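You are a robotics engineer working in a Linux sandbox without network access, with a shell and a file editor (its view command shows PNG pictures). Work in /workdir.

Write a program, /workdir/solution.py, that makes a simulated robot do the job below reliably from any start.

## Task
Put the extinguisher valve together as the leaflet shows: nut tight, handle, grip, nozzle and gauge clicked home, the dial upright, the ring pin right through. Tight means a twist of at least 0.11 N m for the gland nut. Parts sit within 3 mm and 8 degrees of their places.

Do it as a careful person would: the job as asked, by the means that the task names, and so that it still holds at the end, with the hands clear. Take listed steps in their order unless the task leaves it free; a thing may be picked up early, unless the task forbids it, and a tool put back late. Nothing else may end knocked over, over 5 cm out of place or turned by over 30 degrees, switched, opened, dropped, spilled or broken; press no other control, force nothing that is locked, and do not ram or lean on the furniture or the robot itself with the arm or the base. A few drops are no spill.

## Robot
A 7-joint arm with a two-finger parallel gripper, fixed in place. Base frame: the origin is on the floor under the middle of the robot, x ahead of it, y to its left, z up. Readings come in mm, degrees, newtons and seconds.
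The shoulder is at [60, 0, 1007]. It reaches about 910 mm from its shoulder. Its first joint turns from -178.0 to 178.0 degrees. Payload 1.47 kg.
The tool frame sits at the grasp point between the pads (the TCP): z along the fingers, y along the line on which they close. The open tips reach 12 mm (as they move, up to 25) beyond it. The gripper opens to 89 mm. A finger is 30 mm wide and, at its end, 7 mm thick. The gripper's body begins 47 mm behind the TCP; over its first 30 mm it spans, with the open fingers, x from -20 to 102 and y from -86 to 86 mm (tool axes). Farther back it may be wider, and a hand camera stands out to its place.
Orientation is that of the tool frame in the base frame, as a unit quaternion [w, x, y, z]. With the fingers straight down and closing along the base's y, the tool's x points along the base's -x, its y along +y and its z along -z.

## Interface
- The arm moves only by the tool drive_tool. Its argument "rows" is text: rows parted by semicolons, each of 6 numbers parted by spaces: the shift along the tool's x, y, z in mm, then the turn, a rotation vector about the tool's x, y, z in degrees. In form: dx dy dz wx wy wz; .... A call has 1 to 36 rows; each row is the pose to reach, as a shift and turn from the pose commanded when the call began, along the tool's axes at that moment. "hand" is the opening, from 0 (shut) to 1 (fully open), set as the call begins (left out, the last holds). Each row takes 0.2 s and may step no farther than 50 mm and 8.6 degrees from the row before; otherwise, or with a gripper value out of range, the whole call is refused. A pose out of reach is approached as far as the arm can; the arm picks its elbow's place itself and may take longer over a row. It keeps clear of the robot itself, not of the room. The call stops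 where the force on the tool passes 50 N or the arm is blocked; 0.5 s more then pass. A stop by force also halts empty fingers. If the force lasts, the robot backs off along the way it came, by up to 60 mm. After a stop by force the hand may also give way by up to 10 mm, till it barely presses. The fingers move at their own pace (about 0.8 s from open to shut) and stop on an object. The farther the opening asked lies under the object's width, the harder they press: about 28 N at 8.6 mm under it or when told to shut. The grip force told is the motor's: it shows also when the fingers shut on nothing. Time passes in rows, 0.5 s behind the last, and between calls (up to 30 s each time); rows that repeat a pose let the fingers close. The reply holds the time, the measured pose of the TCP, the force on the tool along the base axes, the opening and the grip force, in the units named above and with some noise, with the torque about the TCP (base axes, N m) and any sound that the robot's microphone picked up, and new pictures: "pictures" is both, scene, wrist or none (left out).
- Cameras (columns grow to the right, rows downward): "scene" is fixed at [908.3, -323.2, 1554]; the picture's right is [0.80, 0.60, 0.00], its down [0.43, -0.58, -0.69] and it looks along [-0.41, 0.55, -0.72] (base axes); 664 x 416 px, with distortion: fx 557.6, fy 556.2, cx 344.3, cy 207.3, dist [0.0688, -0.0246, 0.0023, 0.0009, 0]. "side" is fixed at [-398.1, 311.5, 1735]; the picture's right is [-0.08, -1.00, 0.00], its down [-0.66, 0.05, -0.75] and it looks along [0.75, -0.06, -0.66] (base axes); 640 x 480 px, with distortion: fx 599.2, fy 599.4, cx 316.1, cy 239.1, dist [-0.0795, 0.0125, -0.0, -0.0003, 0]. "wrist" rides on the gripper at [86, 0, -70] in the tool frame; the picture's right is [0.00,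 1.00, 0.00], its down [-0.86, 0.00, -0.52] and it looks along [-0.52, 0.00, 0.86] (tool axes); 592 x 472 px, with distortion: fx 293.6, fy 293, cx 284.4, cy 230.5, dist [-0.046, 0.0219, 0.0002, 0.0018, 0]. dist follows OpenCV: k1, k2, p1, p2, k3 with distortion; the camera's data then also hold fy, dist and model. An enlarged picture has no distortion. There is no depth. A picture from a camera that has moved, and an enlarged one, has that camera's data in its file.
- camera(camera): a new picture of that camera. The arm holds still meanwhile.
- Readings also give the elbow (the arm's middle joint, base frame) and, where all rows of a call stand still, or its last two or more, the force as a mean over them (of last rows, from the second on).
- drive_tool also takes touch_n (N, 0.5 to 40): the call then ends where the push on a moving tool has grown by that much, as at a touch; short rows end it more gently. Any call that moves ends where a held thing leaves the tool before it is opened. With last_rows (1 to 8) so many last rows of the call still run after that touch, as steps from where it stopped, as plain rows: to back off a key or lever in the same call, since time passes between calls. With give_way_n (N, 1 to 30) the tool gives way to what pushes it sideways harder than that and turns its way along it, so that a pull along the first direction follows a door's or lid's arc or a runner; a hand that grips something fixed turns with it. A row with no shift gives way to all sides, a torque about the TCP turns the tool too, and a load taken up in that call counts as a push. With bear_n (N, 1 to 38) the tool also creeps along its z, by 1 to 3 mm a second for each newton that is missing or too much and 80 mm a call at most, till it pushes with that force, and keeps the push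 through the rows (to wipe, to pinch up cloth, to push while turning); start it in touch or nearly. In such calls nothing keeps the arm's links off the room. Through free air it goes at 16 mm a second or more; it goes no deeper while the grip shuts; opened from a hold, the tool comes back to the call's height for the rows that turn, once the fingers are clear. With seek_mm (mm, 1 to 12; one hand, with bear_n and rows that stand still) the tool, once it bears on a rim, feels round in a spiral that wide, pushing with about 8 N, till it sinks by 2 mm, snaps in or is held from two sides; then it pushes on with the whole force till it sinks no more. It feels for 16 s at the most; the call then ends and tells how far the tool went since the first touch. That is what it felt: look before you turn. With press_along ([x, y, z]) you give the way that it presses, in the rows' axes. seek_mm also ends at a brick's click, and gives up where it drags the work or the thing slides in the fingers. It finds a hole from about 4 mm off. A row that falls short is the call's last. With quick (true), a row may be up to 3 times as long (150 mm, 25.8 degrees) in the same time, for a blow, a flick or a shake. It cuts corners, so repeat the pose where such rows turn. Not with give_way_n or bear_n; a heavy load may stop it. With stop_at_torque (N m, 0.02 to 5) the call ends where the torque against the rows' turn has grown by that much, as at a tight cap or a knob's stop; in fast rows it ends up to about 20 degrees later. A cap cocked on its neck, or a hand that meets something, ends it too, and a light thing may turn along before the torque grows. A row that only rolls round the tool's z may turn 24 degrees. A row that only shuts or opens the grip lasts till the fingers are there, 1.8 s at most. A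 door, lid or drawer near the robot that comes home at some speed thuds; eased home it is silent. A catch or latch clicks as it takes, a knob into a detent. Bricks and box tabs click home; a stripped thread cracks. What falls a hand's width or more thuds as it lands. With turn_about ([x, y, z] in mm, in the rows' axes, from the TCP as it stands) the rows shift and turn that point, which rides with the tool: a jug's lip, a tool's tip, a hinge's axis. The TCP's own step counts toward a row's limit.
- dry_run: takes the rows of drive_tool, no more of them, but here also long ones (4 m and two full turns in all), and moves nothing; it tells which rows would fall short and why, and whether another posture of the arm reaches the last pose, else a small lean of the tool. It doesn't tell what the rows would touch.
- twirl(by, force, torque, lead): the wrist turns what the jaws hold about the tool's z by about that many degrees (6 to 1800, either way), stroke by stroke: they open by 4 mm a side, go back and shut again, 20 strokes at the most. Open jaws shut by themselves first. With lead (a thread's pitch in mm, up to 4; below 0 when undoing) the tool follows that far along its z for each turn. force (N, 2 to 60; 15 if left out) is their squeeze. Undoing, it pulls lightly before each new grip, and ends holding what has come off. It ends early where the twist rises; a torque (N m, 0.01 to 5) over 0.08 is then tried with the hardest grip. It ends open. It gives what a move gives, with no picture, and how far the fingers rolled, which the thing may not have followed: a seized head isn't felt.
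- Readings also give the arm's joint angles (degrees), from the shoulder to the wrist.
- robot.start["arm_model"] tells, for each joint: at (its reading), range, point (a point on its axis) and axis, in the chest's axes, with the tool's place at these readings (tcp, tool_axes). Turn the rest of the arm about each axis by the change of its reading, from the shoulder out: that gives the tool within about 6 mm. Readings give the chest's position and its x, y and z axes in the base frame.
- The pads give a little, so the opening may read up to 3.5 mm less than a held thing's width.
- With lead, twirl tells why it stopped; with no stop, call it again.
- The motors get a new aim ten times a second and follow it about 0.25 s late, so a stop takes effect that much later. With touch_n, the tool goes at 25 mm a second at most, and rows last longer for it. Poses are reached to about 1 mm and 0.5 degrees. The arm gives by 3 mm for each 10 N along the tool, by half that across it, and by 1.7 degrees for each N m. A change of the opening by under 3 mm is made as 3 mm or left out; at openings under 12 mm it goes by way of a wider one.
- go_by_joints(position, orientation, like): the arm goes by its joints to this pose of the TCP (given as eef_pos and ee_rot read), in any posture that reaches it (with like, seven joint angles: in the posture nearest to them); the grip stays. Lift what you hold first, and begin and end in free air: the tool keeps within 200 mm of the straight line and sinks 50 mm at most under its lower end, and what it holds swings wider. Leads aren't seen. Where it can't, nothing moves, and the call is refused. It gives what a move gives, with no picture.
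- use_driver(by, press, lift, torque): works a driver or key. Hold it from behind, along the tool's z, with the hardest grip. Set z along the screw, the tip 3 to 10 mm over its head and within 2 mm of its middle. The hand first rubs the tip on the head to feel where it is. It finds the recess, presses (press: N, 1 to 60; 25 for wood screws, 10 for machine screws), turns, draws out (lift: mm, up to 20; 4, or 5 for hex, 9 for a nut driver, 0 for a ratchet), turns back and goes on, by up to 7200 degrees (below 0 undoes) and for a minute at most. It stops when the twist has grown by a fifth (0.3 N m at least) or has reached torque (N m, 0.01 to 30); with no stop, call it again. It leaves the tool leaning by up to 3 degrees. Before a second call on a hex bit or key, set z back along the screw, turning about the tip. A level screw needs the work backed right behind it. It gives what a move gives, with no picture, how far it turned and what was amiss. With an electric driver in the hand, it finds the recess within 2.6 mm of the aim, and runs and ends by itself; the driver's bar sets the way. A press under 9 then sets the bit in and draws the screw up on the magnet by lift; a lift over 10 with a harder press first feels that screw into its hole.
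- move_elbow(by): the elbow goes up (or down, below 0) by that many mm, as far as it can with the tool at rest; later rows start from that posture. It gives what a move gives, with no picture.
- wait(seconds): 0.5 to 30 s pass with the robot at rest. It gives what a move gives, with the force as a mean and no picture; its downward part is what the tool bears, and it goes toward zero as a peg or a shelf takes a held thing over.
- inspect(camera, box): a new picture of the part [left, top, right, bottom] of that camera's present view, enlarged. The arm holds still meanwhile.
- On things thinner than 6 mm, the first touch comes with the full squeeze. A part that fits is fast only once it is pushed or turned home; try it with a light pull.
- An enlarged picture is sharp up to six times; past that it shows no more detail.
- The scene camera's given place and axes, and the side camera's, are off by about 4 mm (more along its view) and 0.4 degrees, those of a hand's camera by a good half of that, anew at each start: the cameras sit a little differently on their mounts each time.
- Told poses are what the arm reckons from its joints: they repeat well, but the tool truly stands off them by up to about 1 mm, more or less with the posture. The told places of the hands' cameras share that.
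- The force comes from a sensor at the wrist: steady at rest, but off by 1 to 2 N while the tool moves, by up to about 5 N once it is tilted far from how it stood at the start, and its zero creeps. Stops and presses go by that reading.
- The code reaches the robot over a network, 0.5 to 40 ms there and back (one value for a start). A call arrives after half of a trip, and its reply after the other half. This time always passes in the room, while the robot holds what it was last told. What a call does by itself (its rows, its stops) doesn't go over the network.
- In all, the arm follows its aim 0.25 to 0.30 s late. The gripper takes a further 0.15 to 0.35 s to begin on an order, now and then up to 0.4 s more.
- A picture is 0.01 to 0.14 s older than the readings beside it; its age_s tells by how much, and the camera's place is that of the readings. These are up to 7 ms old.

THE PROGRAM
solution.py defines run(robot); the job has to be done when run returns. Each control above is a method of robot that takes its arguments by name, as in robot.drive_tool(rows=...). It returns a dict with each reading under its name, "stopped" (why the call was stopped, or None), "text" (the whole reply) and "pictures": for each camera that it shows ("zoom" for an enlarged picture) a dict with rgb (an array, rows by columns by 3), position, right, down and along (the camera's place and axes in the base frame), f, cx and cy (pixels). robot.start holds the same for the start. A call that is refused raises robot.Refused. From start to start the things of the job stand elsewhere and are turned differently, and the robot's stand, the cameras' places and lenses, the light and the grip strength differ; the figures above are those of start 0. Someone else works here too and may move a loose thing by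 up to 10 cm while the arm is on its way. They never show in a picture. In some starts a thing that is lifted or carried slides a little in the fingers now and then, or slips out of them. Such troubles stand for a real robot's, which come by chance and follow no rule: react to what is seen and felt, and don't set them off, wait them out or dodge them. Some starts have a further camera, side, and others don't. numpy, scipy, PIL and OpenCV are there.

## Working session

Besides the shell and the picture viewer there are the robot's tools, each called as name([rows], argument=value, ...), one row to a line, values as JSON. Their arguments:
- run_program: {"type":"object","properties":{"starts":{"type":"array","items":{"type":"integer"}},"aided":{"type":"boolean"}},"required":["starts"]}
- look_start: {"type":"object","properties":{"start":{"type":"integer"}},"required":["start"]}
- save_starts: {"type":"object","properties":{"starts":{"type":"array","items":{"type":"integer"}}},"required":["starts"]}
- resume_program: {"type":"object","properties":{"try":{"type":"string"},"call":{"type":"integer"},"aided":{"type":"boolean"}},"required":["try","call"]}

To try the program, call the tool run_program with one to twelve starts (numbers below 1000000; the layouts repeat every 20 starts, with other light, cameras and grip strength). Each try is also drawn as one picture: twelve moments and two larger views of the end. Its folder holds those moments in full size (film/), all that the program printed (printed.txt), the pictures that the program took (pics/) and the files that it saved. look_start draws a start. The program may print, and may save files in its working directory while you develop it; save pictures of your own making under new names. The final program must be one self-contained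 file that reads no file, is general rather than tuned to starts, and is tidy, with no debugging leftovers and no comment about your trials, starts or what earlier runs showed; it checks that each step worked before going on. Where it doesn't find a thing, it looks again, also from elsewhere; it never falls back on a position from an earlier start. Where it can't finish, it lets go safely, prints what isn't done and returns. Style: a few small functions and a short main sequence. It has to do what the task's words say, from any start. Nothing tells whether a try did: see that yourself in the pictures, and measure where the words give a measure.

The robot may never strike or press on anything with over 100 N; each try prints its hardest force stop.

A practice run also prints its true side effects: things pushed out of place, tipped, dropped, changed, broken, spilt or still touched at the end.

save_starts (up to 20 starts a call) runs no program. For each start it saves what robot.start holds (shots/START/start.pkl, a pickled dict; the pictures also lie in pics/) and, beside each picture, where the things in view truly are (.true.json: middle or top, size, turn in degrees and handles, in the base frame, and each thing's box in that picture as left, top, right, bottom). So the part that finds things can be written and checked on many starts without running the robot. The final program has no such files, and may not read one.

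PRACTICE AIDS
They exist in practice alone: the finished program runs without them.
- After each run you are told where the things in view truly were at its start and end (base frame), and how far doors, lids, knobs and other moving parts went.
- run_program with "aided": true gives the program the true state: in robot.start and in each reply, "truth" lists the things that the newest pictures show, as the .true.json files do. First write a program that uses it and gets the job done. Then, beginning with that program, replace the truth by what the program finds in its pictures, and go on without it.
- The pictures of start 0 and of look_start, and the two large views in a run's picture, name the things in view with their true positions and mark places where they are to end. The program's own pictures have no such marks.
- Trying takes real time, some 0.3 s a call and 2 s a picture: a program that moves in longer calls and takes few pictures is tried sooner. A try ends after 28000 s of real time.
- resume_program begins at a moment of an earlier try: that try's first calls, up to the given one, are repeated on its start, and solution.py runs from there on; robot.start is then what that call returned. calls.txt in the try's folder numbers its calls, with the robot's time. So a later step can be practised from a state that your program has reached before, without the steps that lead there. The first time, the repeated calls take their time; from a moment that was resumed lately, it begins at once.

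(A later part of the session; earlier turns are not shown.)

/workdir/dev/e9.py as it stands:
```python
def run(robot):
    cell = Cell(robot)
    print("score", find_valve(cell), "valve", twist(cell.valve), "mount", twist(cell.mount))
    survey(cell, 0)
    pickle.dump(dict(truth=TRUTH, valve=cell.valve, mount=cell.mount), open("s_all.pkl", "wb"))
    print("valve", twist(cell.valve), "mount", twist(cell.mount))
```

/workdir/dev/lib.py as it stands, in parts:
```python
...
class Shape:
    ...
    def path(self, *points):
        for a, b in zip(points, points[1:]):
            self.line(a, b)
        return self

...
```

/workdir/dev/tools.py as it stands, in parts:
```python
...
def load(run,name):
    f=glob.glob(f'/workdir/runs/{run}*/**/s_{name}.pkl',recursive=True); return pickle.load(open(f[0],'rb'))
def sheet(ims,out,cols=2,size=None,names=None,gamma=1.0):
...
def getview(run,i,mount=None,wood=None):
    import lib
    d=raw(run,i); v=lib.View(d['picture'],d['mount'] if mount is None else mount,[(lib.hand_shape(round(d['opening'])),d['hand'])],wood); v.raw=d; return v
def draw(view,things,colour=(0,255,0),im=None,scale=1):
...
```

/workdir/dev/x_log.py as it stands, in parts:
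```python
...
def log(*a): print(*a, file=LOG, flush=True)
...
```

run_program(starts=[0,1,2,3,4,5,6,7,8,9], aided=true)

```text
start 0: the program ran to its end; ended at 40 s after 38 calls; force stops 0; side effects: none; picture: runs/015_start0/film.png
truly, at the start (base frame, mm): valve spring middle [662.0, 330.0, 762.0], turned 8.0 degrees; valve stem middle [870.0, 199.0, 772.0], turned 142.0 degrees; ring pin middle [718.0, 150.0, 791.0], turned -41.0 degrees; gland nut middle [506.0, 187.0, 758.0], turned 143.0 degrees; carrying handle middle [553.0, 392.0, 769.0], turned -157.0 degrees; squeeze grip middle [395.0, 352.0, 758.0], turned -130.0 degrees; pressure gauge middle [745.0, 228.0, 762.0], turned 174.0 degrees; nozzle middle [722.0, 63.0, 786.0], turned 138.0 degrees
truly, at the end (base frame, mm): valve spring middle [662.0, 330.0, 762.0], turned 8.0 degrees; valve stem middle [870.0, 199.0, 772.0], turned 142.0 degrees; ring pin middle [718.0, 150.0, 791.0], turned -41.0 degrees; gland nut middle [506.0, 187.0, 758.0], turned 143.0 degrees; carrying handle middle [553.0, 392.0, 769.0], turned -157.0 degrees; squeeze grip middle [395.0, 352.0, 758.0], turned -130.0 degrees; pressure gauge middle [745.0, 228.0, 762.0], turned 174.0 degrees; nozzle middle [722.0, 63.0, 786.0], turned 138.0 degrees; valve parts holder middle [700.0, 83.0, 762.0], turned -42.0 degrees; tap bonnet middle [857.0, 16.0, 759.0], turned 135.0 degrees; tap bonnet middle [907.0, 65.0, 759.0], turned 135.0 degrees; tap plunger middle [910.0, -23.0, 773.0], turned 135.0 degrees; tap plunger middle [952.0, 19.0, 773.0], turned 135.0 degrees; tap bonnet middle [956.0, 115.0, 759.0], turned 135.0 degrees; tap plunger middle [995.0, 62.0, 773.0], turned 135.0 degrees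; tap spring middle [956.0, -69.0, 767.0], turned 135.0 degrees
score 0.76116383 valve [616.07 284.63 750.35  -0.01   0.01 -44.94] mount [-1.8  -1.47  0.65 -0.25  0.    0.22]
valve [616.07 284.63 750.35  -0.01   0.01 -44.94] mount [-1.8  -1.47  0.65 -0.25  0.    0.22]

start 1: the program ran to its end; ended at 41 s after 39 calls; force stops 0; side effects: none; picture: runs/015_start1/film.png
truly, at the start (base frame, mm): valve spring middle [704.0, -18.0, 780.0], turned 93.0 degrees; valve stem middle [735.0, 194.0, 772.0], turned 18.0 degrees; ring pin middle [750.0, 78.0, 791.0], turned -46.0 degrees; gland nut middle [540.0, 121.0, 758.0], turned 66.0 degrees; carrying handle middle [563.0, 392.0, 769.0], turned -38.0 degrees; squeeze grip middle [440.0, 273.0, 758.0], turned -137.0 degrees; pressure gauge middle [851.0, 130.0, 762.0], turned -174.0 degrees; nozzle middle [747.0, -10.0, 786.0], turned 134.0 degrees
truly, at the end (base frame, mm): valve spring middle [704.0, -18.0, 780.0], turned 93.0 degrees; valve stem middle [735.0, 194.0, 772.0], turned 18.0 degrees; ring pin middle [750.0, 78.0, 791.0], turned -46.0 degrees; gland nut middle [540.0, 121.0, 758.0], turned 66.0 degrees; carrying handle middle [563.0, 392.0, 769.0], turned -38.0 degrees; squeeze grip middle [440.0, 273.0, 758.0], turned -137.0 degrees; pressure gauge middle [851.0, 130.0, 762.0], turned -174.0 degrees; nozzle middle [747.0, -10.0, 786.0], turned 134.0 degrees; valve parts holder middle [726.0, 12.0, 762.0], turned -46.0 degrees; tap bonnet middle [857.0, -55.0, 759.0], turned 135.0 degrees; tap bonnet middle [907.0, -6.0, 759.0], turned 135.0 degrees; tap plunger middle [910.0, -94.0, 773.0], turned 135.0 degrees; tap plunger middle [952.0, -52.0, 773.0], turned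 135.0 degrees; tap bonnet middle [956.0, 44.0, 759.0], turned 135.0 degrees; tap spring middle [956.0, -140.0, 767.0], turned 135.0 degrees; tap plunger middle [995.0, -9.0, 773.0], turned 135.0 degrees
score 0.7716984 valve [616.17 213.8  749.27   0.     0.   -44.95] mount [0.6  0.27 2.04 0.15 0.13 0.14]
valve [616.17 213.8  749.27   0.     0.   -44.95] mount [0.6  0.27 2.04 0.15 0.13 0.14]

start 2: the program ran to its end; ended at 39 s after 40 calls; force stops 0; side effects: none; picture: runs/015_start2/film.png
truly, at the start (base frame, mm): valve spring middle [642.0, 187.0, 762.0], turned 7.0 degrees; valve stem middle [606.0, 221.0, 772.0], turned -73.0 degrees; ring pin middle [702.0, 92.0, 791.0], turned -62.0 degrees; gland nut middle [533.0, -40.0, 758.0], turned 146.0 degrees; carrying handle middle [516.0, 294.0, 769.0], turned -173.0 degrees; squeeze grip middle [363.0, 154.0, 758.0], turned 158.0 degrees; pressure gauge middle [683.0, -148.0, 762.0], turned -45.0 degrees; nozzle middle [719.0, -86.0, 759.0], turned -79.0 degrees; valve parts holder middle [661.0, 36.0, 762.0], turned -62.0 degrees
truly, at the end (base frame, mm): valve spring middle [642.0, 187.0, 762.0], turned 7.0 degrees; valve stem middle [606.0, 221.0, 772.0], turned -73.0 degrees; ring pin middle [702.0, 92.0, 791.0], turned -62.0 degrees; gland nut middle [533.0, -40.0, 758.0], turned 146.0 degrees; carrying handle middle [516.0, 294.0, 769.0], turned -173.0 degrees; squeeze grip middle [363.0, 154.0, 758.0], turned 158.0 degrees; pressure gauge middle [683.0, -148.0, 762.0], turned -45.0 degrees; nozzle middle [719.0, -86.0, 759.0], turned -79.0 degrees; valve parts holder middle [661.0, 36.0, 762.0], turned -62.0 degrees; tap bonnet middle [786.0, -126.0, 759.0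], turned 135.0 degrees; tap bonnet middle [836.0, -76.0, 759.0], turned 135.0 degrees; tap plunger middle [839.0, -165.0, 773.0], turned 135.0 degrees; tap plunger middle [882.0, -122.0, 773.0], turned 135.0 degrees; tap bonnet middle [885.0, -27.0, 759.0], turned 135.0 degrees; tap spring middle [885.0, -211.0, 767.0], turned 135.0 degrees; tap plunger middle [924.0, -80.0, 773.0], turned 135.0 degrees
score 0.8078729 valve [544.59 141.11 750.99  -0.     0.01 -44.95] mount [ 0.72  2.   -5.12  0.15  0.16 -0.34]
valve [544.59 141.11 750.99  -0.     0.01 -44.95] mount [ 0.72  2.   -5.12  0.15  0.16 -0.34]

start 3: the program ran to its end; ended at 39 s after 39 calls; force stops 0; side effects: none; picture: runs/015_start3/film.png
truly, at the start (base frame, mm): valve spring middle [441.0, -227.0, 757.0], turned 0.0 degrees; valve stem middle [516.0, -334.0, 772.0], turned -84.0 degrees; ring pin middle [469.0, -273.0, 791.0], turned -91.0 degrees; gland nut middle [331.0, -76.0, 758.0], turned 138.0 degrees; carrying handle middle [518.0, 23.0, 769.0], turned 65.0 degrees; squeeze grip middle [354.0, 54.0, 758.0], turned -100.0 degrees; pressure gauge middle [545.0, -241.0, 762.0], turned -21.0 degrees; nozzle middle [442.0, -402.0, 759.0], turned 150.0 degrees; valve parts holder middle [406.0, -303.0, 762.0], turned -91.0 degrees; tap bonnet middle [417.0, -495.0, 759.0], turned 90.0 degrees; tap plunger middle [427.0, -560.0, 773.0], turned 90.0 degrees; tap bonnet middle [487.0, -495.0, 759.0], turned 90.0 degrees; tap spring middle [427.0, -625.0, 767.0], turned 90.0 degrees; tap plunger middle [487.0, -560.0, 773.0], turned 90.0 degrees
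truly, at the end (base frame, mm): valve spring middle [441.0, -227.0, 757.0], turned 0.0 degrees; valve stem middle [516.0, -334.0, 772.0], turned -84.0 degrees; ring pin middle [469.0, -273.0, 791.0], turned -91.0 degrees; gland nut middle [331.0, -76.0, 758.0], turned 138.0 degrees; carrying handle middle [518.0, 23.0, 769.0], turned 65.0 degrees; squeeze grip middle [354.0, 54.0, 758.0], turned -100.0 degrees; pressure gauge middle [545.0, -241.0, 762.0], turned -21.0 degrees; nozzle middle [442.0, -402.0, 759.0], turned 150.0 degrees; valve parts holder middle [406.0, -303.0, 762.0], turned -91.0 degrees; tap bonnet middle [417.0, -495.0, 759.0], turned 90.0 degrees; tap bonnet middle [487.0, -495.0, 759.0], turned 90.0 degrees; tap plunger middle [427.0, -560.0, 773.0], turned 90.0 degrees; tap plunger middle [487.0, -560.0, 773.0], turned 90.0 degrees; tap bonnet middle [557.0, -495.0, 759.0], turned 90.0 degrees; tap plunger middle [547.0, -560.0, 773.0], turned 90.0 degrees; tap spring middle [427.0, -625.0, 767.0], turned 90.0 degrees
score 0.74297655 valve [ 437.55 -135.02  750.44   -0.01   -0.01  -89.96] mount [ 0.61  0.14  1.06  0.16 -0.21 -0.2 ]
valve [ 437.55 -135.02  750.44   -0.01   -0.01  -89.96] mount [ 0.61  0.14  1.06  0.16 -0.21 -0.2 ]

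start 4: the program ran to its end; ended at 36 s after 38 calls; force stops 0; side effects: none; picture: runs/015_start4/film.png
truly, at the start (base frame, mm): valve spring middle [645.0, -178.0, 762.0], turned 61.0 degrees; valve stem middle [464.0, -183.0, 772.0], turned -22.0 degrees; ring pin middle [575.0, -297.0, 791.0], turned -90.0 degrees; gland nut middle [512.0, -234.0, 758.0], turned 166.0 degrees; carrying handle middle [673.0, -49.0, 769.0], turned 160.0 degrees; squeeze grip middle [517.0, 16.0, 758.0], turned -37.0 degrees; pressure gauge middle [741.0, -469.0, 762.0], turned -30.0 degrees; nozzle middle [548.0, -443.0, 759.0], turned 61.0 degrees; valve parts holder middle [513.0, -328.0, 762.0], turned -90.0 degrees
truly, at the end (base frame, mm): valve spring middle [645.0, -178.0, 762.0], turned 61.0 degrees; valve stem middle [464.0, -183.0, 772.0], turned -22.0 degrees; ring pin middle [575.0, -297.0, 791.0], turned -90.0 degrees; gland nut middle [512.0, -234.0, 758.0], turned 166.0 degrees; carrying handle middle [673.0, -49.0, 769.0], turned 160.0 degrees; squeeze grip middle [517.0, 16.0, 758.0], turned -37.0 degrees; pressure gauge middle [741.0, -469.0, 762.0], turned -30.0 degrees; nozzle middle [548.0, -443.0, 759.0], turned 61.0 degrees; valve parts holder middle [513.0, -328.0, 762.0], turned -90.0 degrees; tap bonnet middle [567.0, -545.0, 759.0], turned 90.0 degrees; tap bonnet middle [637.0, -545.0, 759.0], turned 90.0 degrees; tap plunger middle [577.0, -610.0, 773.0], turned 90.0 degrees; tap bonnet middle [707.0, -545.0, 759.0], turned 90.0 degrees; tap plunger middle [637.0, -610.0, 773.0], turned 90.0 degrees; tap plunger middle [697.0, -610.0, 773.0], turned 90.0 degrees; tap spring middle [577.0, -675.0, 767.0],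 turned 90.0 degrees
score 0.7301316 valve [ 586.97 -184.45  749.98   -0.01   -0.01  -89.86] mount [0.36 0.18 4.26 0.17 0.17 0.08]
valve [ 586.97 -184.45  749.98   -0.01   -0.01  -89.86] mount [0.36 0.18 4.26 0.17 0.17 0.08]

start 5: the program ran to its end; ended at 36 s after 39 calls; force stops 0; side effects: none; picture: runs/015_start5/film.png
truly, at the start (base frame, mm): valve spring middle [503.0, 62.0, 762.0], turned -178.0 degrees; valve stem middle [346.0, 274.0, 772.0], turned 18.0 degrees; ring pin middle [608.0, 216.0, 791.0], turned -43.0 degrees; gland nut middle [440.0, 176.0, 758.0], turned -122.0 degrees; carrying handle middle [390.0, 413.0, 769.0], turned -70.0 degrees; squeeze grip middle [270.0, 338.0, 758.0], turned -94.0 degrees; pressure gauge middle [725.0, 114.0, 762.0], turned 67.0 degrees; nozzle middle [673.0, 57.0, 759.0], turned -98.0 degrees; leaflet middle [717.0, 399.0, 883.0], turned -52.0 degrees
truly, at the end (base frame, mm): valve spring middle [503.0, 62.0, 762.0], turned -178.0 degrees; valve stem middle [346.0, 274.0, 772.0], turned 18.0 degrees; ring pin middle [608.0, 216.0, 791.0], turned -43.0 degrees; gland nut middle [440.0, 176.0, 758.0], turned -122.0 degrees; carrying handle middle [390.0, 413.0, 769.0], turned -70.0 degrees; squeeze grip middle [270.0, 338.0, 758.0], turned -94.0 degrees; pressure gauge middle [725.0, 114.0, 762.0], turned 67.0 degrees; nozzle middle [673.0, 57.0, 759.0], turned -98.0 degrees; tap bonnet middle [716.0, 16.0, 759.0], turned 135.0 degrees; valve parts holder middle [588.0, 149.0, 762.0], turned -43.0 degrees; tap bonnet middle [765.0, 65.0, 759.0], turned 135.0 degrees; tap plunger middle [769.0, -23.0, 773.0], turned 135.0 degrees; tap plunger middle [811.0, 19.0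, 773.0], turned 135.0 degrees; tap spring middle [815.0, -69.0, 767.0], turned 135.0 degrees; tap bonnet middle [815.0, 115.0, 759.0], turned 135.0 degrees; tap plunger middle [853.0, 62.0, 773.0], turned 135.0 degrees
score 0.7889876 valve [476.17 285.23 748.6   -0.02  -0.01 -45.03] mount [ 2.64 -0.28 -0.83 -0.31 -0.06 -0.09]
valve [476.17 285.23 748.6   -0.02  -0.01 -45.03] mount [ 2.64 -0.28 -0.83 -0.31 -0.06 -0.09]

start 6: the program ran to its end; ended at 35 s after 40 calls; force stops 0; side effects: none; picture: runs/015_start6/film.png
truly, at the start (base frame, mm): valve spring middle [334.0, 139.0, 762.0], turned 5.0 degrees; valve stem middle [658.0, 201.0, 772.0], turned -153.0 degrees; ring pin middle [552.0, 148.0, 791.0], turned -40.0 degrees; gland nut middle [432.0, 124.0, 758.0], turned -151.0 degrees; carrying handle middle [430.0, 399.0, 769.0], turned 168.0 degrees; squeeze grip middle [344.0, 223.0, 758.0], turned -21.0 degrees; pressure gauge middle [563.0, 243.0, 762.0], turned 158.0 degrees; nozzle middle [623.0, 24.0, 759.0], turned 164.0 degrees; valve parts holder middle [535.0, 80.0, 762.0], turned -40.0 degrees; tap bonnet middle [680.0, -20.0, 759.0], turned 135.0 degrees
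truly, at the end (base frame, mm): valve spring middle [334.0, 139.0, 762.0], turned 5.0 degrees; valve stem middle [658.0, 201.0, 772.0], turned -153.0 degrees; ring pin middle [552.0, 148.0, 791.0], turned -40.0 degrees; gland nut middle [432.0, 124.0, 758.0], turned -151.0 degrees; carrying handle middle [430.0, 399.0, 769.0], turned 168.0 degrees; squeeze grip middle [344.0, 223.0, 758.0], turned -21.0 degrees; pressure gauge middle [563.0, 243.0, 762.0], turned 158.0 degrees; nozzle middle [623.0, 24.0, 759.0], turned 164.0 degrees; valve parts holder middle [535.0, 80.0, 762.0], turned -40.0 degrees; tap bonnet middle [680.0, -20.0, 759.0], turned 135.0 degrees; tap bonnet middle [730.0, 30.0, 759.0], turned 135.0 degrees; tap plunger middle [733.0, -59.0, 773.0], turned 135.0 degrees; tap plunger middle [776.0, -16.0, 773.0], turned 135.0 degrees; tap spring middle [779.0, -105.0, 767.0], turned 135.0 degrees; tap bonnet middle [779.0, 79.0, 759.0], turned 135.0 degrees; tap plunger middle [818.0, 26.0, 773.0], turned 135.0 degrees
score 0.82864976 valve [440.07 249.85 750.4   -0.     0.01 -44.99] mount [ 1.79  0.75  3.52  0.09 -0.13 -0.08]
valve [440.07 249.85 750.4   -0.     0.01 -44.99] mount [ 1.79  0.75  3.52  0.09 -0.13 -0.08]

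start 7: the program ran to its end; ended at 34 s after 39 calls; force stops 0; side effects: none; picture: runs/015_start7/film.png
truly, at the start (base frame, mm): valve spring middle [684.0, 73.0, 762.0], turned -56.0 degrees; valve stem middle [567.0, -89.0, 772.0], turned 57.0 degrees; ring pin middle [543.0, 144.0, 791.0], turned -54.0 degrees; gland nut middle [392.0, 144.0, 758.0], turned -129.0 degrees; carrying handle middle [370.0, 377.0, 769.0], turned 95.0 degrees; squeeze grip middle [252.0, 306.0, 758.0], turned 2.0 degrees; pressure gauge middle [630.0, 219.0, 762.0], turned 129.0 degrees; nozzle middle [550.0, 22.0, 759.0], turned -57.0 degrees; valve parts holder middle [510.0, 83.0, 762.0], turned -54.0 degrees; tap bonnet middle [680.0, -20.0, 759.0], turned 135.0 degrees; leaflet middle [623.0, 449.0, 883.0], turned -50.0 degrees
truly, at the end (base frame, mm): valve spring middle [684.0, 73.0, 762.0], turned -56.0 degrees; valve stem middle [567.0, -89.0, 772.0], turned 57.0 degrees; ring pin middle [543.0, 144.0, 791.0], turned -54.0 degrees; gland nut middle [392.0, 144.0, 758.0], turned -129.0 degrees; carrying handle middle [370.0, 377.0, 769.0], turned 95.0 degrees; squeeze grip middle [252.0, 306.0, 758.0], turned 2.0 degrees; pressure gauge middle [630.0, 219.0, 762.0], turned 129.0 degrees; nozzle middle [550.0, 22.0, 759.0], turned -57.0 degrees; valve parts holder middle [510.0, 83.0, 762.0], turned -54.0 degrees; tap bonnet middle [680.0, -20.0, 759.0], turned 135.0 degrees; tap bonnet middle [730.0, 30.0, 759.0], turned 135.0 degrees; tap plunger middle [733.0, -59.0, 773.0], turned 135.0 degrees; tap plunger middle [776.0, -16.0, 773.0], turned 135.0 degrees; tap spring middle [779.0, -105.0, 767.0], turned 135.0 degrees; tap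 bonnet middle [779.0, 79.0, 759.0], turned 135.0 degrees; tap plunger middle [818.0, 26.0, 773.0], turned 135.0 degrees
score 0.7884426 valve [439.92 247.41 751.1   -0.01   0.   -45.05] mount [-2.7   0.7  -3.66 -0.42  0.22  0.19]
valve [439.92 247.41 751.1   -0.01   0.   -45.05] mount [-2.7   0.7  -3.66 -0.42  0.22  0.19]

start 8: the program ran to its end; ended at 40 s after 39 calls; force stops 0; side effects: none; picture: runs/015_start8/film.png
truly, at the start (base frame, mm): valve spring middle [619.0, 224.0, 762.0], turned -170.0 degrees; valve stem middle [590.0, 54.0, 772.0], turned -176.0 degrees; ring pin middle [677.0, 57.0, 791.0], turned -45.0 degrees; gland nut middle [464.0, 63.0, 758.0], turned 144.0 degrees; carrying handle middle [447.0, 270.0, 769.0], turned -16.0 degrees; squeeze grip middle [359.0, 163.0, 758.0], turned -154.0 degrees; pressure gauge middle [739.0, 101.0, 762.0], turned -62.0 degrees; nozzle middle [722.0, -64.0, 759.0], turned -167.0 degrees; leaflet middle [736.0, 331.0, 883.0], turned -46.0 degrees
truly, at the end (base frame, mm): valve spring middle [619.0, 224.0, 762.0], turned -170.0 degrees; valve stem middle [590.0, 54.0, 772.0], turned -176.0 degrees; ring pin middle [677.0, 57.0, 791.0], turned -45.0 degrees; gland nut middle [464.0, 63.0, 758.0], turned 144.0 degrees; carrying handle middle [447.0, 270.0, 769.0], turned -16.0 degrees; squeeze grip middle [359.0, 163.0, 758.0], turned -154.0 degrees; pressure gauge middle [739.0, 101.0, 762.0], turned -62.0 degrees; nozzle middle [722.0, -64.0, 759.0], turned -167.0 degrees; valve parts holder middle [655.0, -9.0, 762.0], turned -45.0 degrees; tap bonnet middle [786.0, -126.0, 759.0], turned 135.0 degrees; tap bonnet middle [836.0, -76.0, 759.0], turned 135.0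 degrees; tap plunger middle [839.0, -165.0, 773.0], turned 135.0 degrees; tap plunger middle [882.0, -122.0, 773.0], turned 135.0 degrees; tap bonnet middle [885.0, -27.0, 759.0], turned 135.0 degrees; tap spring middle [885.0, -211.0, 767.0], turned 135.0 degrees; tap plunger middle [924.0, -80.0, 773.0], turned 135.0 degrees
score 0.6865956 valve [545.44 143.49 749.08  -0.     0.01 -44.93] mount [ 0.77  0.   -0.42  0.16 -0.26 -0.23]
valve [545.44 143.49 749.08  -0.     0.01 -44.93] mount [ 0.77  0.   -0.42  0.16 -0.26 -0.23]

start 9: the program ran to its end; ended at 37 s after 40 calls; force stops 0; side effects: none; picture: runs/015_start9/film.png
truly, at the start (base frame, mm): valve spring middle [491.0, 258.0, 762.0], turned 177.0 degrees; valve stem middle [662.0, 299.0, 772.0], turned 115.0 degrees; ring pin middle [715.0, 176.0, 791.0], turned -46.0 degrees; gland nut middle [527.0, 182.0, 758.0], turned 163.0 degrees; carrying handle middle [498.0, 417.0, 769.0], turned 122.0 degrees; squeeze grip middle [424.0, 297.0, 758.0], turned -167.0 degrees; pressure gauge middle [847.0, 81.0, 762.0], turned -23.0 degrees; nozzle middle [759.0, 56.0, 759.0], turned 94.0 degrees; valve parts holder middle [692.0, 110.0, 762.0], turned -46.0 degrees
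truly, at the end (base frame, mm): valve spring middle [491.0, 258.0, 762.0], turned 177.0 degrees; valve stem middle [662.0, 299.0, 772.0], turned 115.0 degrees; ring pin middle [715.0, 176.0, 791.0], turned -46.0 degrees; gland nut middle [527.0, 182.0, 758.0], turned 163.0 degrees; carrying handle middle [498.0, 417.0, 769.0], turned 122.0 degrees; squeeze grip middle [424.0, 297.0, 758.0], turned -167.0 degrees; pressure gauge middle [847.0, 81.0, 762.0], turned -23.0 degrees; nozzle middle [759.0, 56.0, 759.0], turned 94.0 degrees; valve parts holder middle [692.0, 110.0, 762.0], turned -46.0 degrees; tap bonnet middle [822.0, -20.0, 759.0], turned 135.0 degrees; tap bonnet middle [871.0, 30.0, 759.0], turned 135.0 degrees; tap plunger middle [875.0, -59.0, 773.0], turned 135.0 degrees; tap plunger middle [917.0, -16.0, 773.0], turned 135.0 degrees; tap spring middle [921.0, -105.0, 767.0], turned 135.0 degrees; tap bonnet middle [921.0, 79.0, 759.0], turned 135.0 degrees; tap plunger middle [960.0, 26.0, 773.0], turned 135.0 degrees
score 0.74900544 valve [580.83 248.03 748.95  -0.02   0.   -45.12] mount [ 0.07  0.29  4.02  0.02 -0.15  0.22]
valve [580.83 248.03 748.95  -0.02   0.   -45.12] mount [ 0.07  0.29  4.02  0.02 -0.15  0.22]
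```

run_program(starts=[10,11,12,13,14,15,16,17,18,19], aided=true)

```text
start 10: the program ran to its end; ended at 37 s after 40 calls; force stops 0; side effects: none; picture: runs/016_start10/film.png
truly, at the start (base frame, mm): valve spring middle [356.0, 322.0, 762.0], turned 168.0 degrees; valve stem middle [494.0, 344.0, 772.0], turned -56.0 degrees; ring pin middle [565.0, 192.0, 791.0], turned -40.0 degrees; gland nut middle [374.0, 166.0, 758.0], turned -42.0 degrees; carrying handle middle [385.0, 408.0, 769.0], turned 147.0 degrees; squeeze grip middle [286.0, 263.0, 758.0], turned -169.0 degrees; pressure gauge middle [744.0, 139.0, 762.0], turned 136.0 degrees; nozzle middle [619.0, 55.0, 759.0], turned 159.0 degrees; valve parts holder middle [549.0, 124.0, 762.0], turned -40.0 degrees; leaflet middle [616.0, 437.0, 883.0], turned -44.0 degrees; tap bonnet middle [680.0, -20.0, 759.0], turned 135.0 degrees; tap bonnet middle [730.0, 30.0, 759.0], turned 135.0 degrees; tap bonnet middle [779.0, 79.0, 759.0], turned 135.0 degrees; tap plunger middle [733.0, -59.0, 773.0], turned 135.0 degrees
truly, at the end (base frame, mm): valve spring middle [356.0, 322.0, 762.0], turned 168.0 degrees; valve stem middle [494.0, 344.0, 772.0], turned -56.0 degrees; ring pin middle [565.0, 192.0, 791.0], turned -40.0 degrees; gland nut middle [374.0, 166.0, 758.0], turned -42.0 degrees; carrying handle middle [385.0, 408.0, 769.0], turned 147.0 degrees; squeeze grip middle [286.0, 263.0, 758.0], turned -169.0 degrees; pressure gauge middle [744.0, 139.0, 762.0], turned 136.0 degrees; nozzle middle [619.0, 55.0, 759.0], turned 159.0 degrees; tap bonnet middle [680.0, -20.0, 759.0], turned 135.0 degrees; valve parts holder middle [549.0, 124.0, 762.0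], turned -40.0 degrees; tap bonnet middle [730.0, 30.0, 759.0], turned 135.0 degrees; tap plunger middle [733.0, -59.0, 773.0], turned 135.0 degrees; tap plunger middle [776.0, -16.0, 773.0], turned 135.0 degrees; tap spring middle [779.0, -105.0, 767.0], turned 135.0 degrees; tap bonnet middle [779.0, 79.0, 759.0], turned 135.0 degrees; tap plunger middle [818.0, 26.0, 773.0], turned 135.0 degrees
score 0.7911053 valve [439.28 249.68 750.04  -0.     0.01 -45.  ] mount [-1.09  0.07 -5.07  0.08 -0.22  0.2 ]
valve [439.28 249.68 750.04  -0.     0.01 -45.  ] mount [-1.09  0.07 -5.07  0.08 -0.22  0.2 ]

start 11: the program ran to its end; ended at 41 s after 39 calls; force stops 0; side effects: none; picture: runs/016_start11/film.png
truly, at the start (base frame, mm): valve spring middle [520.0, 323.0, 762.0], turned -112.0 degrees; valve stem middle [434.0, 205.0, 772.0], turned -11.0 degrees; ring pin middle [536.0, 198.0, 791.0], turned -45.0 degrees; gland nut middle [302.0, 182.0, 758.0], turned -157.0 degrees; carrying handle middle [317.0, 426.0, 769.0], turned 70.0 degrees; squeeze grip middle [247.0, 303.0, 758.0], turned 132.0 degrees; pressure gauge middle [585.0, 231.0, 762.0], turned -47.0 degrees; nozzle middle [549.0, 47.0, 759.0], turned -92.0 degrees; leaflet middle [656.0, 439.0, 883.0], turned -31.0 degrees
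truly, at the end (base frame, mm): valve spring middle [520.0, 323.0, 762.0], turned -112.0 degrees; valve stem middle [434.0, 205.0, 772.0], turned -11.0 degrees; ring pin middle [536.0, 198.0, 791.0], turned -45.0 degrees; gland nut middle [302.0, 182.0, 758.0], turned -157.0 degrees; carrying handle middle [317.0, 426.0, 769.0], turned 70.0 degrees; squeeze grip middle [247.0, 303.0, 758.0], turned 132.0 degrees; pressure gauge middle [585.0, 231.0, 762.0], turned -47.0 degrees; nozzle middle [549.0, 47.0, 759.0], turned -92.0 degrees; tap bonnet middle [645.0, 16.0, 759.0], turned 135.0 degrees; valve parts holder middle [514.0, 132.0, 762.0], turned -45.0 degrees; tap plunger middle [698.0, -23.0, 773.0], turned 135.0 degrees; tap bonnet middle [694.0, 65.0, 759.0], turned 135.0 degrees; tap plunger middle [740.0, 19.0, 773.0], turned 135.0 degrees; tap spring middle [744.0, -69.0, 767.0], turned 135.0 degrees; tap bonnet middle [744.0, 115.0, 759.0], turned 135.0 degrees; tap spring middle [786.0, -27.0, 767.0], turned 135.0 degrees
score 0.7791706 valve [403.95 283.92 750.38  -0.01   0.01 -45.04] mount [ 0.97 -1.39 -2.06  0.04  0.07  0.25]
valve [403.95 283.92 750.38  -0.01   0.01 -45.04] mount [ 0.97 -1.39 -2.06  0.04  0.07  0.25]

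start 12: the program ran to its end; ended at 42 s after 39 calls; force stops 0; side effects: none; picture: runs/016_start12/film.png
truly, at the start (base frame, mm): valve spring middle [471.0, 189.0, 757.0], turned -45.0 degrees; valve stem middle [470.0, 165.0, 772.0], turned -97.0 degrees; ring pin middle [635.0, 185.0, 791.0], turned -47.0 degrees; gland nut middle [441.0, 98.0, 758.0], turned 35.0 degrees; carrying handle middle [418.0, 376.0, 769.0], turned 149.0 degrees; squeeze grip middle [365.0, 203.0, 758.0], turned -52.0 degrees; pressure gauge middle [770.0, 144.0, 762.0], turned 68.0 degrees; nozzle middle [624.0, 37.0, 759.0], turned -83.0 degrees
truly, at the end (base frame, mm): valve spring middle [471.0, 189.0, 757.0], turned -45.0 degrees; valve stem middle [470.0, 165.0, 772.0], turned -97.0 degrees; ring pin middle [635.0, 185.0, 791.0], turned -47.0 degrees; gland nut middle [441.0, 98.0, 758.0], turned 35.0 degrees; carrying handle middle [418.0, 376.0, 769.0], turned 149.0 degrees; squeeze grip middle [365.0, 203.0, 758.0], turned -52.0 degrees; pressure gauge middle [770.0, 144.0, 762.0], turned 68.0 degrees; nozzle middle [624.0, 37.0, 759.0], turned -83.0 degrees; tap bonnet middle [751.0, -20.0, 759.0], turned 135.0 degrees; valve parts holder middle [612.0, 120.0, 762.0], turned -47.0 degrees; tap bonnet middle [800.0, 30.0, 759.0], turned 135.0 degrees; tap plunger middle [804.0, -59.0, 773.0], turned 135.0 degrees; tap plunger middle [846.0, -16.0, 773.0], turned 135.0 degrees; tap spring middle [850.0, -105.0, 767.0], turned 135.0 degrees; tap bonnet middle [850.0, 79.0, 759.0], turned 135.0 degrees; tap plunger middle [889.0, 26.0, 773.0], turned 135.0 degrees
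score 0.82639986 valve [509.92 247.64 750.65  -0.     0.   -45.1 ] mount [ 0.61 -1.38 -0.39  0.32  0.03  0.13]
valve [509.92 247.64 750.65  -0.     0.   -45.1 ] mount [ 0.61 -1.38 -0.39  0.32  0.03  0.13]

start 13: the program ran to its end; ended at 38 s after 39 calls; force stops 0; side effects: none; picture: runs/016_start13/film.png
truly, at the start (base frame, mm): valve spring middle [581.0, 83.0, 762.0], turned 171.0 degrees; valve stem middle [607.0, 130.0, 772.0], turned -45.0 degrees; ring pin middle [737.0, 158.0, 791.0], turned -38.0 degrees; gland nut middle [393.0, 197.0, 758.0], turned -26.0 degrees; carrying handle middle [485.0, 372.0, 769.0], turned -43.0 degrees; squeeze grip middle [353.0, 327.0, 758.0], turned -147.0 degrees; pressure gauge middle [812.0, 74.0, 765.0], turned 60.0 degrees; nozzle middle [782.0, 42.0, 759.0], turned 99.0 degrees; valve parts holder middle [723.0, 90.0, 762.0], turned -38.0 degrees
truly, at the end (base frame, mm): valve spring middle [581.0, 83.0, 762.0], turned 171.0 degrees; valve stem middle [607.0, 130.0, 772.0], turned -45.0 degrees; ring pin middle [737.0, 158.0, 791.0], turned -38.0 degrees; gland nut middle [393.0, 197.0, 758.0], turned -26.0 degrees; carrying handle middle [485.0, 372.0, 769.0], turned -43.0 degrees; squeeze grip middle [353.0, 327.0, 758.0], turned -147.0 degrees; pressure gauge middle [812.0, 74.0, 765.0], turned 60.0 degrees; nozzle middle [782.0, 42.0, 759.0], turned 99.0 degrees; valve parts holder middle [723.0, 90.0, 762.0], turned -38.0 degrees; tap bonnet middle [822.0, -20.0, 759.0], turned 135.0 degrees; tap bonnet middle [871.0, 30.0, 759.0], turned 135.0 degrees; tap plunger middle [875.0, -59.0, 773.0], turned 135.0 degrees; tap bonnet middle [921.0, 79.0, 759.0], turned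 135.0 degrees; tap plunger middle [917.0, -16.0, 773.0], turned 135.0 degrees; tap plunger middle [960.0, 26.0, 773.0], turned 135.0 degrees; tap spring middle [921.0, -105.0, 767.0], turned 135.0 degrees
score 0.7342285 valve [580.92 248.09 750.92   0.    -0.02 -45.  ] mount [ 0.79 -2.47 -3.26  0.17 -0.72 -0.08]
valve [580.92 248.09 750.92   0.    -0.02 -45.  ] mount [ 0.79 -2.47 -3.26  0.17 -0.72 -0.08]

start 14: the program ran to its end; ended at 39 s after 39 calls; force stops 0; side effects: none; picture: runs/016_start14/film.png
truly, at the start (base frame, mm): valve spring middle [496.0, 23.0, 762.0], turned -156.0 degrees; valve stem middle [537.0, 350.0, 772.0], turned -60.0 degrees; ring pin middle [577.0, 245.0, 791.0], turned -30.0 degrees; gland nut middle [389.0, 350.0, 758.0], turned 155.0 degrees; carrying handle middle [434.0, 451.0, 769.0], turned 114.0 degrees; squeeze grip middle [275.0, 321.0, 758.0], turned 29.0 degrees; pressure gauge middle [629.0, 212.0, 772.0], turned -30.0 degrees; nozzle middle [601.0, 27.0, 759.0], turned -49.0 degrees; valve parts holder middle [573.0, 176.0, 762.0], turned -30.0 degrees
truly, at the end (base frame, mm): valve spring middle [496.0, 23.0, 762.0], turned -156.0 degrees; valve stem middle [537.0, 350.0, 772.0], turned -60.0 degrees; ring pin middle [577.0, 245.0, 791.0], turned -30.0 degrees; gland nut middle [389.0, 350.0, 758.0], turned 155.0 degrees; carrying handle middle [434.0, 451.0, 769.0], turned 114.0 degrees; squeeze grip middle [275.0, 321.0, 758.0], turned 29.0 degrees; pressure gauge middle [629.0, 212.0, 772.0], turned -30.0 degrees; nozzle middle [601.0, 27.0, 759.0], turned -49.0 degrees; tap bonnet middle [716.0, 16.0, 759.0], turned 135.0 degrees; valve parts holder middle [573.0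, 176.0, 762.0], turned -30.0 degrees; tap plunger middle [769.0, -23.0, 773.0], turned 135.0 degrees; tap bonnet middle [765.0, 65.0, 759.0], turned 135.0 degrees; tap plunger middle [811.0, 19.0, 773.0], turned 135.0 degrees; tap spring middle [815.0, -69.0, 767.0], turned 135.0 degrees; tap bonnet middle [815.0, 115.0, 759.0], turned 135.0 degrees; tap spring middle [857.0, -27.0, 767.0], turned 135.0 degrees
score 0.7429708 valve [474.37 283.45 751.1   -0.01   0.   -44.93] mount [-2.59 -0.75 -1.05  0.31  0.06  0.01]
valve [474.37 283.45 751.1   -0.01   0.   -44.93] mount [-2.59 -0.75 -1.05  0.31  0.06  0.01]

start 15: the program ran to its end; ended at 37 s after 39 calls; force stops 0; side effects: none; picture: runs/016_start15/film.png
truly, at the start (base frame, mm): valve spring middle [332.0, 270.0, 762.0], turned 122.0 degrees; valve stem middle [725.0, 163.0, 772.0], turned -20.0 degrees; ring pin middle [624.0, 120.0, 791.0], turned -26.0 degrees; gland nut middle [490.0, 146.0, 758.0], turned -161.0 degrees; carrying handle middle [455.0, 379.0, 769.0], turned 127.0 degrees; squeeze grip middle [356.0, 325.0, 758.0], turned 135.0 degrees; pressure gauge middle [650.0, 253.0, 762.0], turned -7.0 degrees; nozzle middle [685.0, 21.0, 759.0], turned -53.0 degrees; valve parts holder middle [625.0, 50.0, 762.0], turned -26.0 degrees
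truly, at the end (base frame, mm): valve spring middle [332.0, 270.0, 762.0], turned 122.0 degrees; valve stem middle [725.0, 163.0, 772.0], turned -20.0 degrees; ring pin middle [624.0, 120.0, 791.0], turned -26.0 degrees; gland nut middle [490.0, 146.0, 758.0], turned -161.0 degrees; carrying handle middle [455.0, 379.0, 769.0], turned 127.0 degrees; squeeze grip middle [356.0, 325.0, 758.0], turned 135.0 degrees; pressure gauge middle [650.0, 253.0, 762.0], turned -7.0 degrees; nozzle middle [685.0, 21.0, 759.0], turned -53.0 degrees; valve parts holder middle [625.0, 50.0, 762.0], turned -26.0 degrees; tap bonnet middle [751.0, -20.0, 759.0], turned 135.0 degrees; tap bonnet middle [800.0, 30.0, 759.0], turned 135.0 degrees; tap plunger middle [804.0, -59.0, 773.0], turned 135.0 degrees; tap plunger middle [846.0, -16.0, 773.0], turned 135.0 degrees; tap spring middle [850.0, -105.0, 767.0], turned 135.0 degrees; tap bonnet middle [850.0, 79.0, 759.0], turned 135.0 degrees; tap plunger middle [889.0, 26.0, 773.0], turned 135.0 degrees
score 0.7344432 valve [511.61 247.42 751.28  -0.01  -0.   -45.1 ] mount [-1.77 -0.82 -2.07 -0.09  0.01 -0.08]
valve [511.61 247.42 751.28  -0.01  -0.   -45.1 ] mount [-1.77 -0.82 -2.07 -0.09  0.01 -0.08]

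start 16: the program ran to its end; ended at 36 s after 40 calls; force stops 0; side effects: none; picture: runs/016_start16/film.png
truly, at the start (base frame, mm): valve spring middle [21.0, 528.0, 762.0], turned -62.0 degrees; valve stem middle [244.0, 433.0, 772.0], turned 6.0 degrees; ring pin middle [288.0, 635.0, 791.0], turned -7.0 degrees; gland nut middle [296.0, 426.0, 758.0], turned -119.0 degrees; carrying handle middle [156.0, 645.0, 769.0], turned -167.0 degrees; squeeze grip middle [167.0, 435.0, 758.0], turned -133.0 degrees; pressure gauge middle [426.0, 669.0, 762.0], turned -132.0 degrees; nozzle middle [415.0, 518.0, 759.0], turned -158.0 degrees
truly, at the end (base frame, mm): valve spring middle [21.0, 528.0, 762.0], turned -62.0 degrees; valve stem middle [244.0, 433.0, 772.0], turned 6.0 degrees; ring pin middle [288.0, 635.0, 791.0], turned -7.0 degrees; gland nut middle [296.0, 426.0, 758.0], turned -119.0 degrees; carrying handle middle [156.0, 645.0, 769.0], turned -167.0 degrees; squeeze grip middle [167.0, 435.0, 758.0], turned -133.0 degrees; pressure gauge middle [426.0, 669.0, 762.0], turned -132.0 degrees; nozzle middle [415.0, 518.0, 759.0], turned -158.0 degrees; tap bonnet middle [495.0, 517.0, 759.0], turned 180.0 degrees; tap plunger middle [560.0, 527.0, 773.0], turned 180.0 degrees; tap bonnet middle [495.0, 587.0, 759.0], turned 180.0 degrees; tap plunger middle [560.0, 587.0, 773.0], turned 180.0 degrees; valve parts holder middle [311.0, 570.0, 762.0], turned -7.0 degrees; tap spring middle [625.0, 527.0, 767.0], turned 180.0 degrees; tap bonnet middle [495.0, 657.0, 759.0], turned 180.0 degrees; tap spring middle [625.0, 587.0, 767.0], turned 180.0 degrees
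score 0.62641364 valve [136.09 537.97 749.16  -0.    -0.     0.12] mount [ 0.51  0.01  0.4  -0.   -0.14  0.02]
valve [136.09 537.97 749.16  -0.    -0.     0.12] mount [ 0.51  0.01  0.4  -0.   -0.14  0.02]

start 17: the program ran to its end; ended at 37 s after 39 calls; force stops 0; side effects: none; picture: runs/016_start17/film.png
truly, at the start (base frame, mm): valve spring middle [453.0, 82.0, 762.0], turned 151.0 degrees; valve stem middle [409.0, 130.0, 772.0], turned -122.0 degrees; ring pin middle [665.0, 147.0, 791.0], turned -63.0 degrees; gland nut middle [371.0, 185.0, 758.0], turned -8.0 degrees; carrying handle middle [403.0, 378.0, 769.0], turned 99.0 degrees; squeeze grip middle [293.0, 293.0, 758.0], turned -170.0 degrees; pressure gauge middle [684.0, 20.0, 762.0], turned -137.0 degrees; nozzle middle [627.0, 11.0, 759.0], turned -88.0 degrees; leaflet middle [671.0, 404.0, 883.0], turned -39.0 degrees; valve parts holder middle [624.0, 91.0, 762.0], turned -63.0 degrees
truly, at the end (base frame, mm): valve spring middle [453.0, 82.0, 762.0], turned 151.0 degrees; valve stem middle [409.0, 130.0, 772.0], turned -122.0 degrees; ring pin middle [665.0, 147.0, 791.0], turned -63.0 degrees; gland nut middle [371.0, 185.0, 758.0], turned -8.0 degrees; carrying handle middle [403.0, 378.0, 769.0], turned 99.0 degrees; squeeze grip middle [293.0, 293.0, 758.0], turned -170.0 degrees; pressure gauge middle [684.0, 20.0, 762.0], turned -137.0 degrees; nozzle middle [627.0, 11.0, 759.0], turned -88.0 degrees; tap bonnet middle [716.0, -55.0, 759.0], turned 135.0 degrees; valve parts holder middle [624.0, 91.0, 762.0], turned -63.0 degrees; tap bonnet middle [765.0, -6.0, 759.0], turned 135.0 degrees; tap plunger middle [769.0, -94.0, 773.0], turned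 135.0 degrees; tap plunger middle [811.0, -52.0, 773.0], turned 135.0 degrees; tap spring middle [815.0, -140.0, 767.0], turned 135.0 degrees; tap bonnet middle [815.0, 44.0, 759.0], turned 135.0 degrees; tap plunger middle [853.0, -9.0, 773.0], turned 135.0 degrees
score 0.7815682 valve [474.6  212.9  750.43  -0.     0.   -45.06] mount [-1.59  0.29 -1.98  0.03  0.14  0.06]
valve [474.6  212.9  750.43  -0.     0.   -45.06] mount [-1.59  0.29 -1.98  0.03  0.14  0.06]

start 18: the program ran to its end; ended at 40 s after 39 calls; force stops 0; side effects: none; picture: runs/016_start18/film.png
truly, at the start (base frame, mm): valve spring middle [355.0, -175.0, 762.0], turned -48.0 degrees; valve stem middle [353.0, -266.0, 772.0], turned -156.0 degrees; ring pin middle [446.0, -407.0, 791.0], turned -101.0 degrees; gland nut middle [305.0, -223.0, 758.0], turned 161.0 degrees; carrying handle middle [512.0, -134.0, 769.0], turned 104.0 degrees; squeeze grip middle [372.0, -67.0, 758.0], turned 164.0 degrees; pressure gauge middle [439.0, -539.0, 762.0], turned -86.0 degrees; nozzle middle [373.0, -455.0, 786.0], turned 79.0 degrees; valve parts holder middle [379.0, -425.0, 762.0], turned -101.0 degrees
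truly, at the end (base frame, mm): valve spring middle [355.0, -175.0, 762.0], turned -48.0 degrees; valve stem middle [353.0, -266.0, 772.0], turned -156.0 degrees; ring pin middle [446.0, -407.0, 791.0], turned -101.0 degrees; gland nut middle [305.0, -223.0, 758.0], turned 161.0 degrees; carrying handle middle [512.0, -134.0, 769.0], turned 104.0 degrees; squeeze grip middle [372.0, -67.0, 758.0], turned 164.0 degrees; pressure gauge middle [439.0, -539.0, 762.0], turned -86.0 degrees; nozzle middle [373.0, -455.0, 786.0], turned 79.0 degrees; valve parts holder middle [379.0, -425.0, 762.0], turned -101.0 degrees; tap bonnet middle [417.0, -595.0, 759.0], turned 90.0 degrees; tap bonnet middle [487.0, -595.0, 759.0], turned 90.0 degrees; tap plunger middle [427.0, -660.0, 773.0], turned 90.0 degrees; tap bonnet middle [557.0, -595.0, 759.0], turned 90.0 degrees; tap plunger middle [487.0, -660.0, 773.0], turned 90.0 degrees; tap plunger middle [547.0, -660.0, 773.0], turned 90.0 degrees; tap spring middle [427.0, -725.0, 767.0], turned 90.0 degrees
score 0.79533994 valve [ 437.02 -235.12  749.91   -0.01    0.01  -89.73] mount [-1.16  2.09  4.06  0.1   0.21 -0.07]
valve [ 437.02 -235.12  749.91   -0.01    0.01  -89.73] mount [-1.16  2.09  4.06  0.1   0.21 -0.07]

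start 19: the program ran to its end; ended at 39 s after 40 calls; force stops 0; side effects: none; picture: runs/016_start19/film.png
truly, at the start (base frame, mm): valve spring middle [725.0, 82.0, 762.0], turned -20.0 degrees; valve stem middle [489.0, 191.0, 772.0], turned 157.0 degrees; ring pin middle [649.0, 209.0, 791.0], turned -56.0 degrees; gland nut middle [411.0, 230.0, 758.0], turned -20.0 degrees; carrying handle middle [467.0, 460.0, 769.0], turned 70.0 degrees; squeeze grip middle [347.0, 324.0, 758.0], turned 149.0 degrees; pressure gauge middle [753.0, 249.0, 762.0], turned 170.0 degrees; nozzle middle [632.0, 123.0, 786.0], turned 124.0 degrees; valve parts holder middle [615.0, 148.0, 762.0], turned -56.0 degrees; tap bonnet middle [786.0, 16.0, 759.0], turned 135.0 degrees; tap plunger middle [839.0, -23.0, 773.0], turned 135.0 degrees; tap bonnet middle [836.0, 65.0, 759.0], turned 135.0 degrees; tap spring middle [885.0, -69.0, 767.0], turned 135.0 degrees
truly, at the end (base frame, mm): valve spring middle [725.0, 82.0, 762.0], turned -20.0 degrees; valve stem middle [489.0, 191.0, 772.0], turned 157.0 degrees; ring pin middle [649.0, 209.0, 791.0], turned -56.0 degrees; gland nut middle [411.0, 230.0, 758.0], turned -20.0 degrees; carrying handle middle [467.0, 460.0, 769.0], turned 70.0 degrees; squeeze grip middle [347.0, 324.0, 758.0], turned 149.0 degrees; pressure gauge middle [753.0, 249.0, 762.0], turned 170.0 degrees; nozzle middle [632.0, 123.0, 786.0], turned 124.0 degrees; valve parts holder middle [615.0, 148.0, 762.0], turned -56.0 degrees; tap bonnet middle [786.0, 16.0, 759.0], turned 135.0 degrees; tap bonnet middle [836.0, 65.0, 759.0], turned 135.0 degrees; tap plunger middle [839.0, -23.0, 773.0], turned 135.0 degrees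; tap plunger middle [882.0, 19.0, 773.0], turned 135.0 degrees; tap bonnet middle [885.0, 115.0, 759.0], turned 135.0 degrees; tap plunger middle [924.0, 62.0, 773.0], turned 135.0 degrees; tap spring middle [885.0, -69.0, 767.0], turned 135.0 degrees
score 0.69103223 valve [546.13 283.67 749.13  -0.01  -0.   -45.  ] mount [-0.31  0.29  1.67 -0.06  0.01 -0.07]
valve [546.13 283.67 749.13  -0.01  -0.   -45.  ] mount [-0.31  0.29  1.67 -0.06  0.01 -0.07]
```

```bash
cd /workdir
cat >> dev/tools.py <<'EOF'
def rundir(run):
    if isinstance(run,tuple): return f'/workdir/runs/{run[0]:03d}_start{run[1]}'
    return glob.glob(f'/workdir/runs/{int(run):03d}_*')[0]
def S(i): return (15 if i<10 else 16,i)
def info(i): return pickle.load(open(rundir(S(i))+'/s_all.pkl','rb'))
EOF
grep -c REFUSED runs/01[56]*/log.txt | grep -v ":0"; python3 -c "
import sys; sys.path.insert(0,'dev')
from tools import *
from lib import *
sheet([getview(S(i),7+(i%2)*6).rgb for i in range(20)],'v/a.png',5,(330,265),names=list(range(20)))"
```

```text
runs/016_start16/log.txt:1
```

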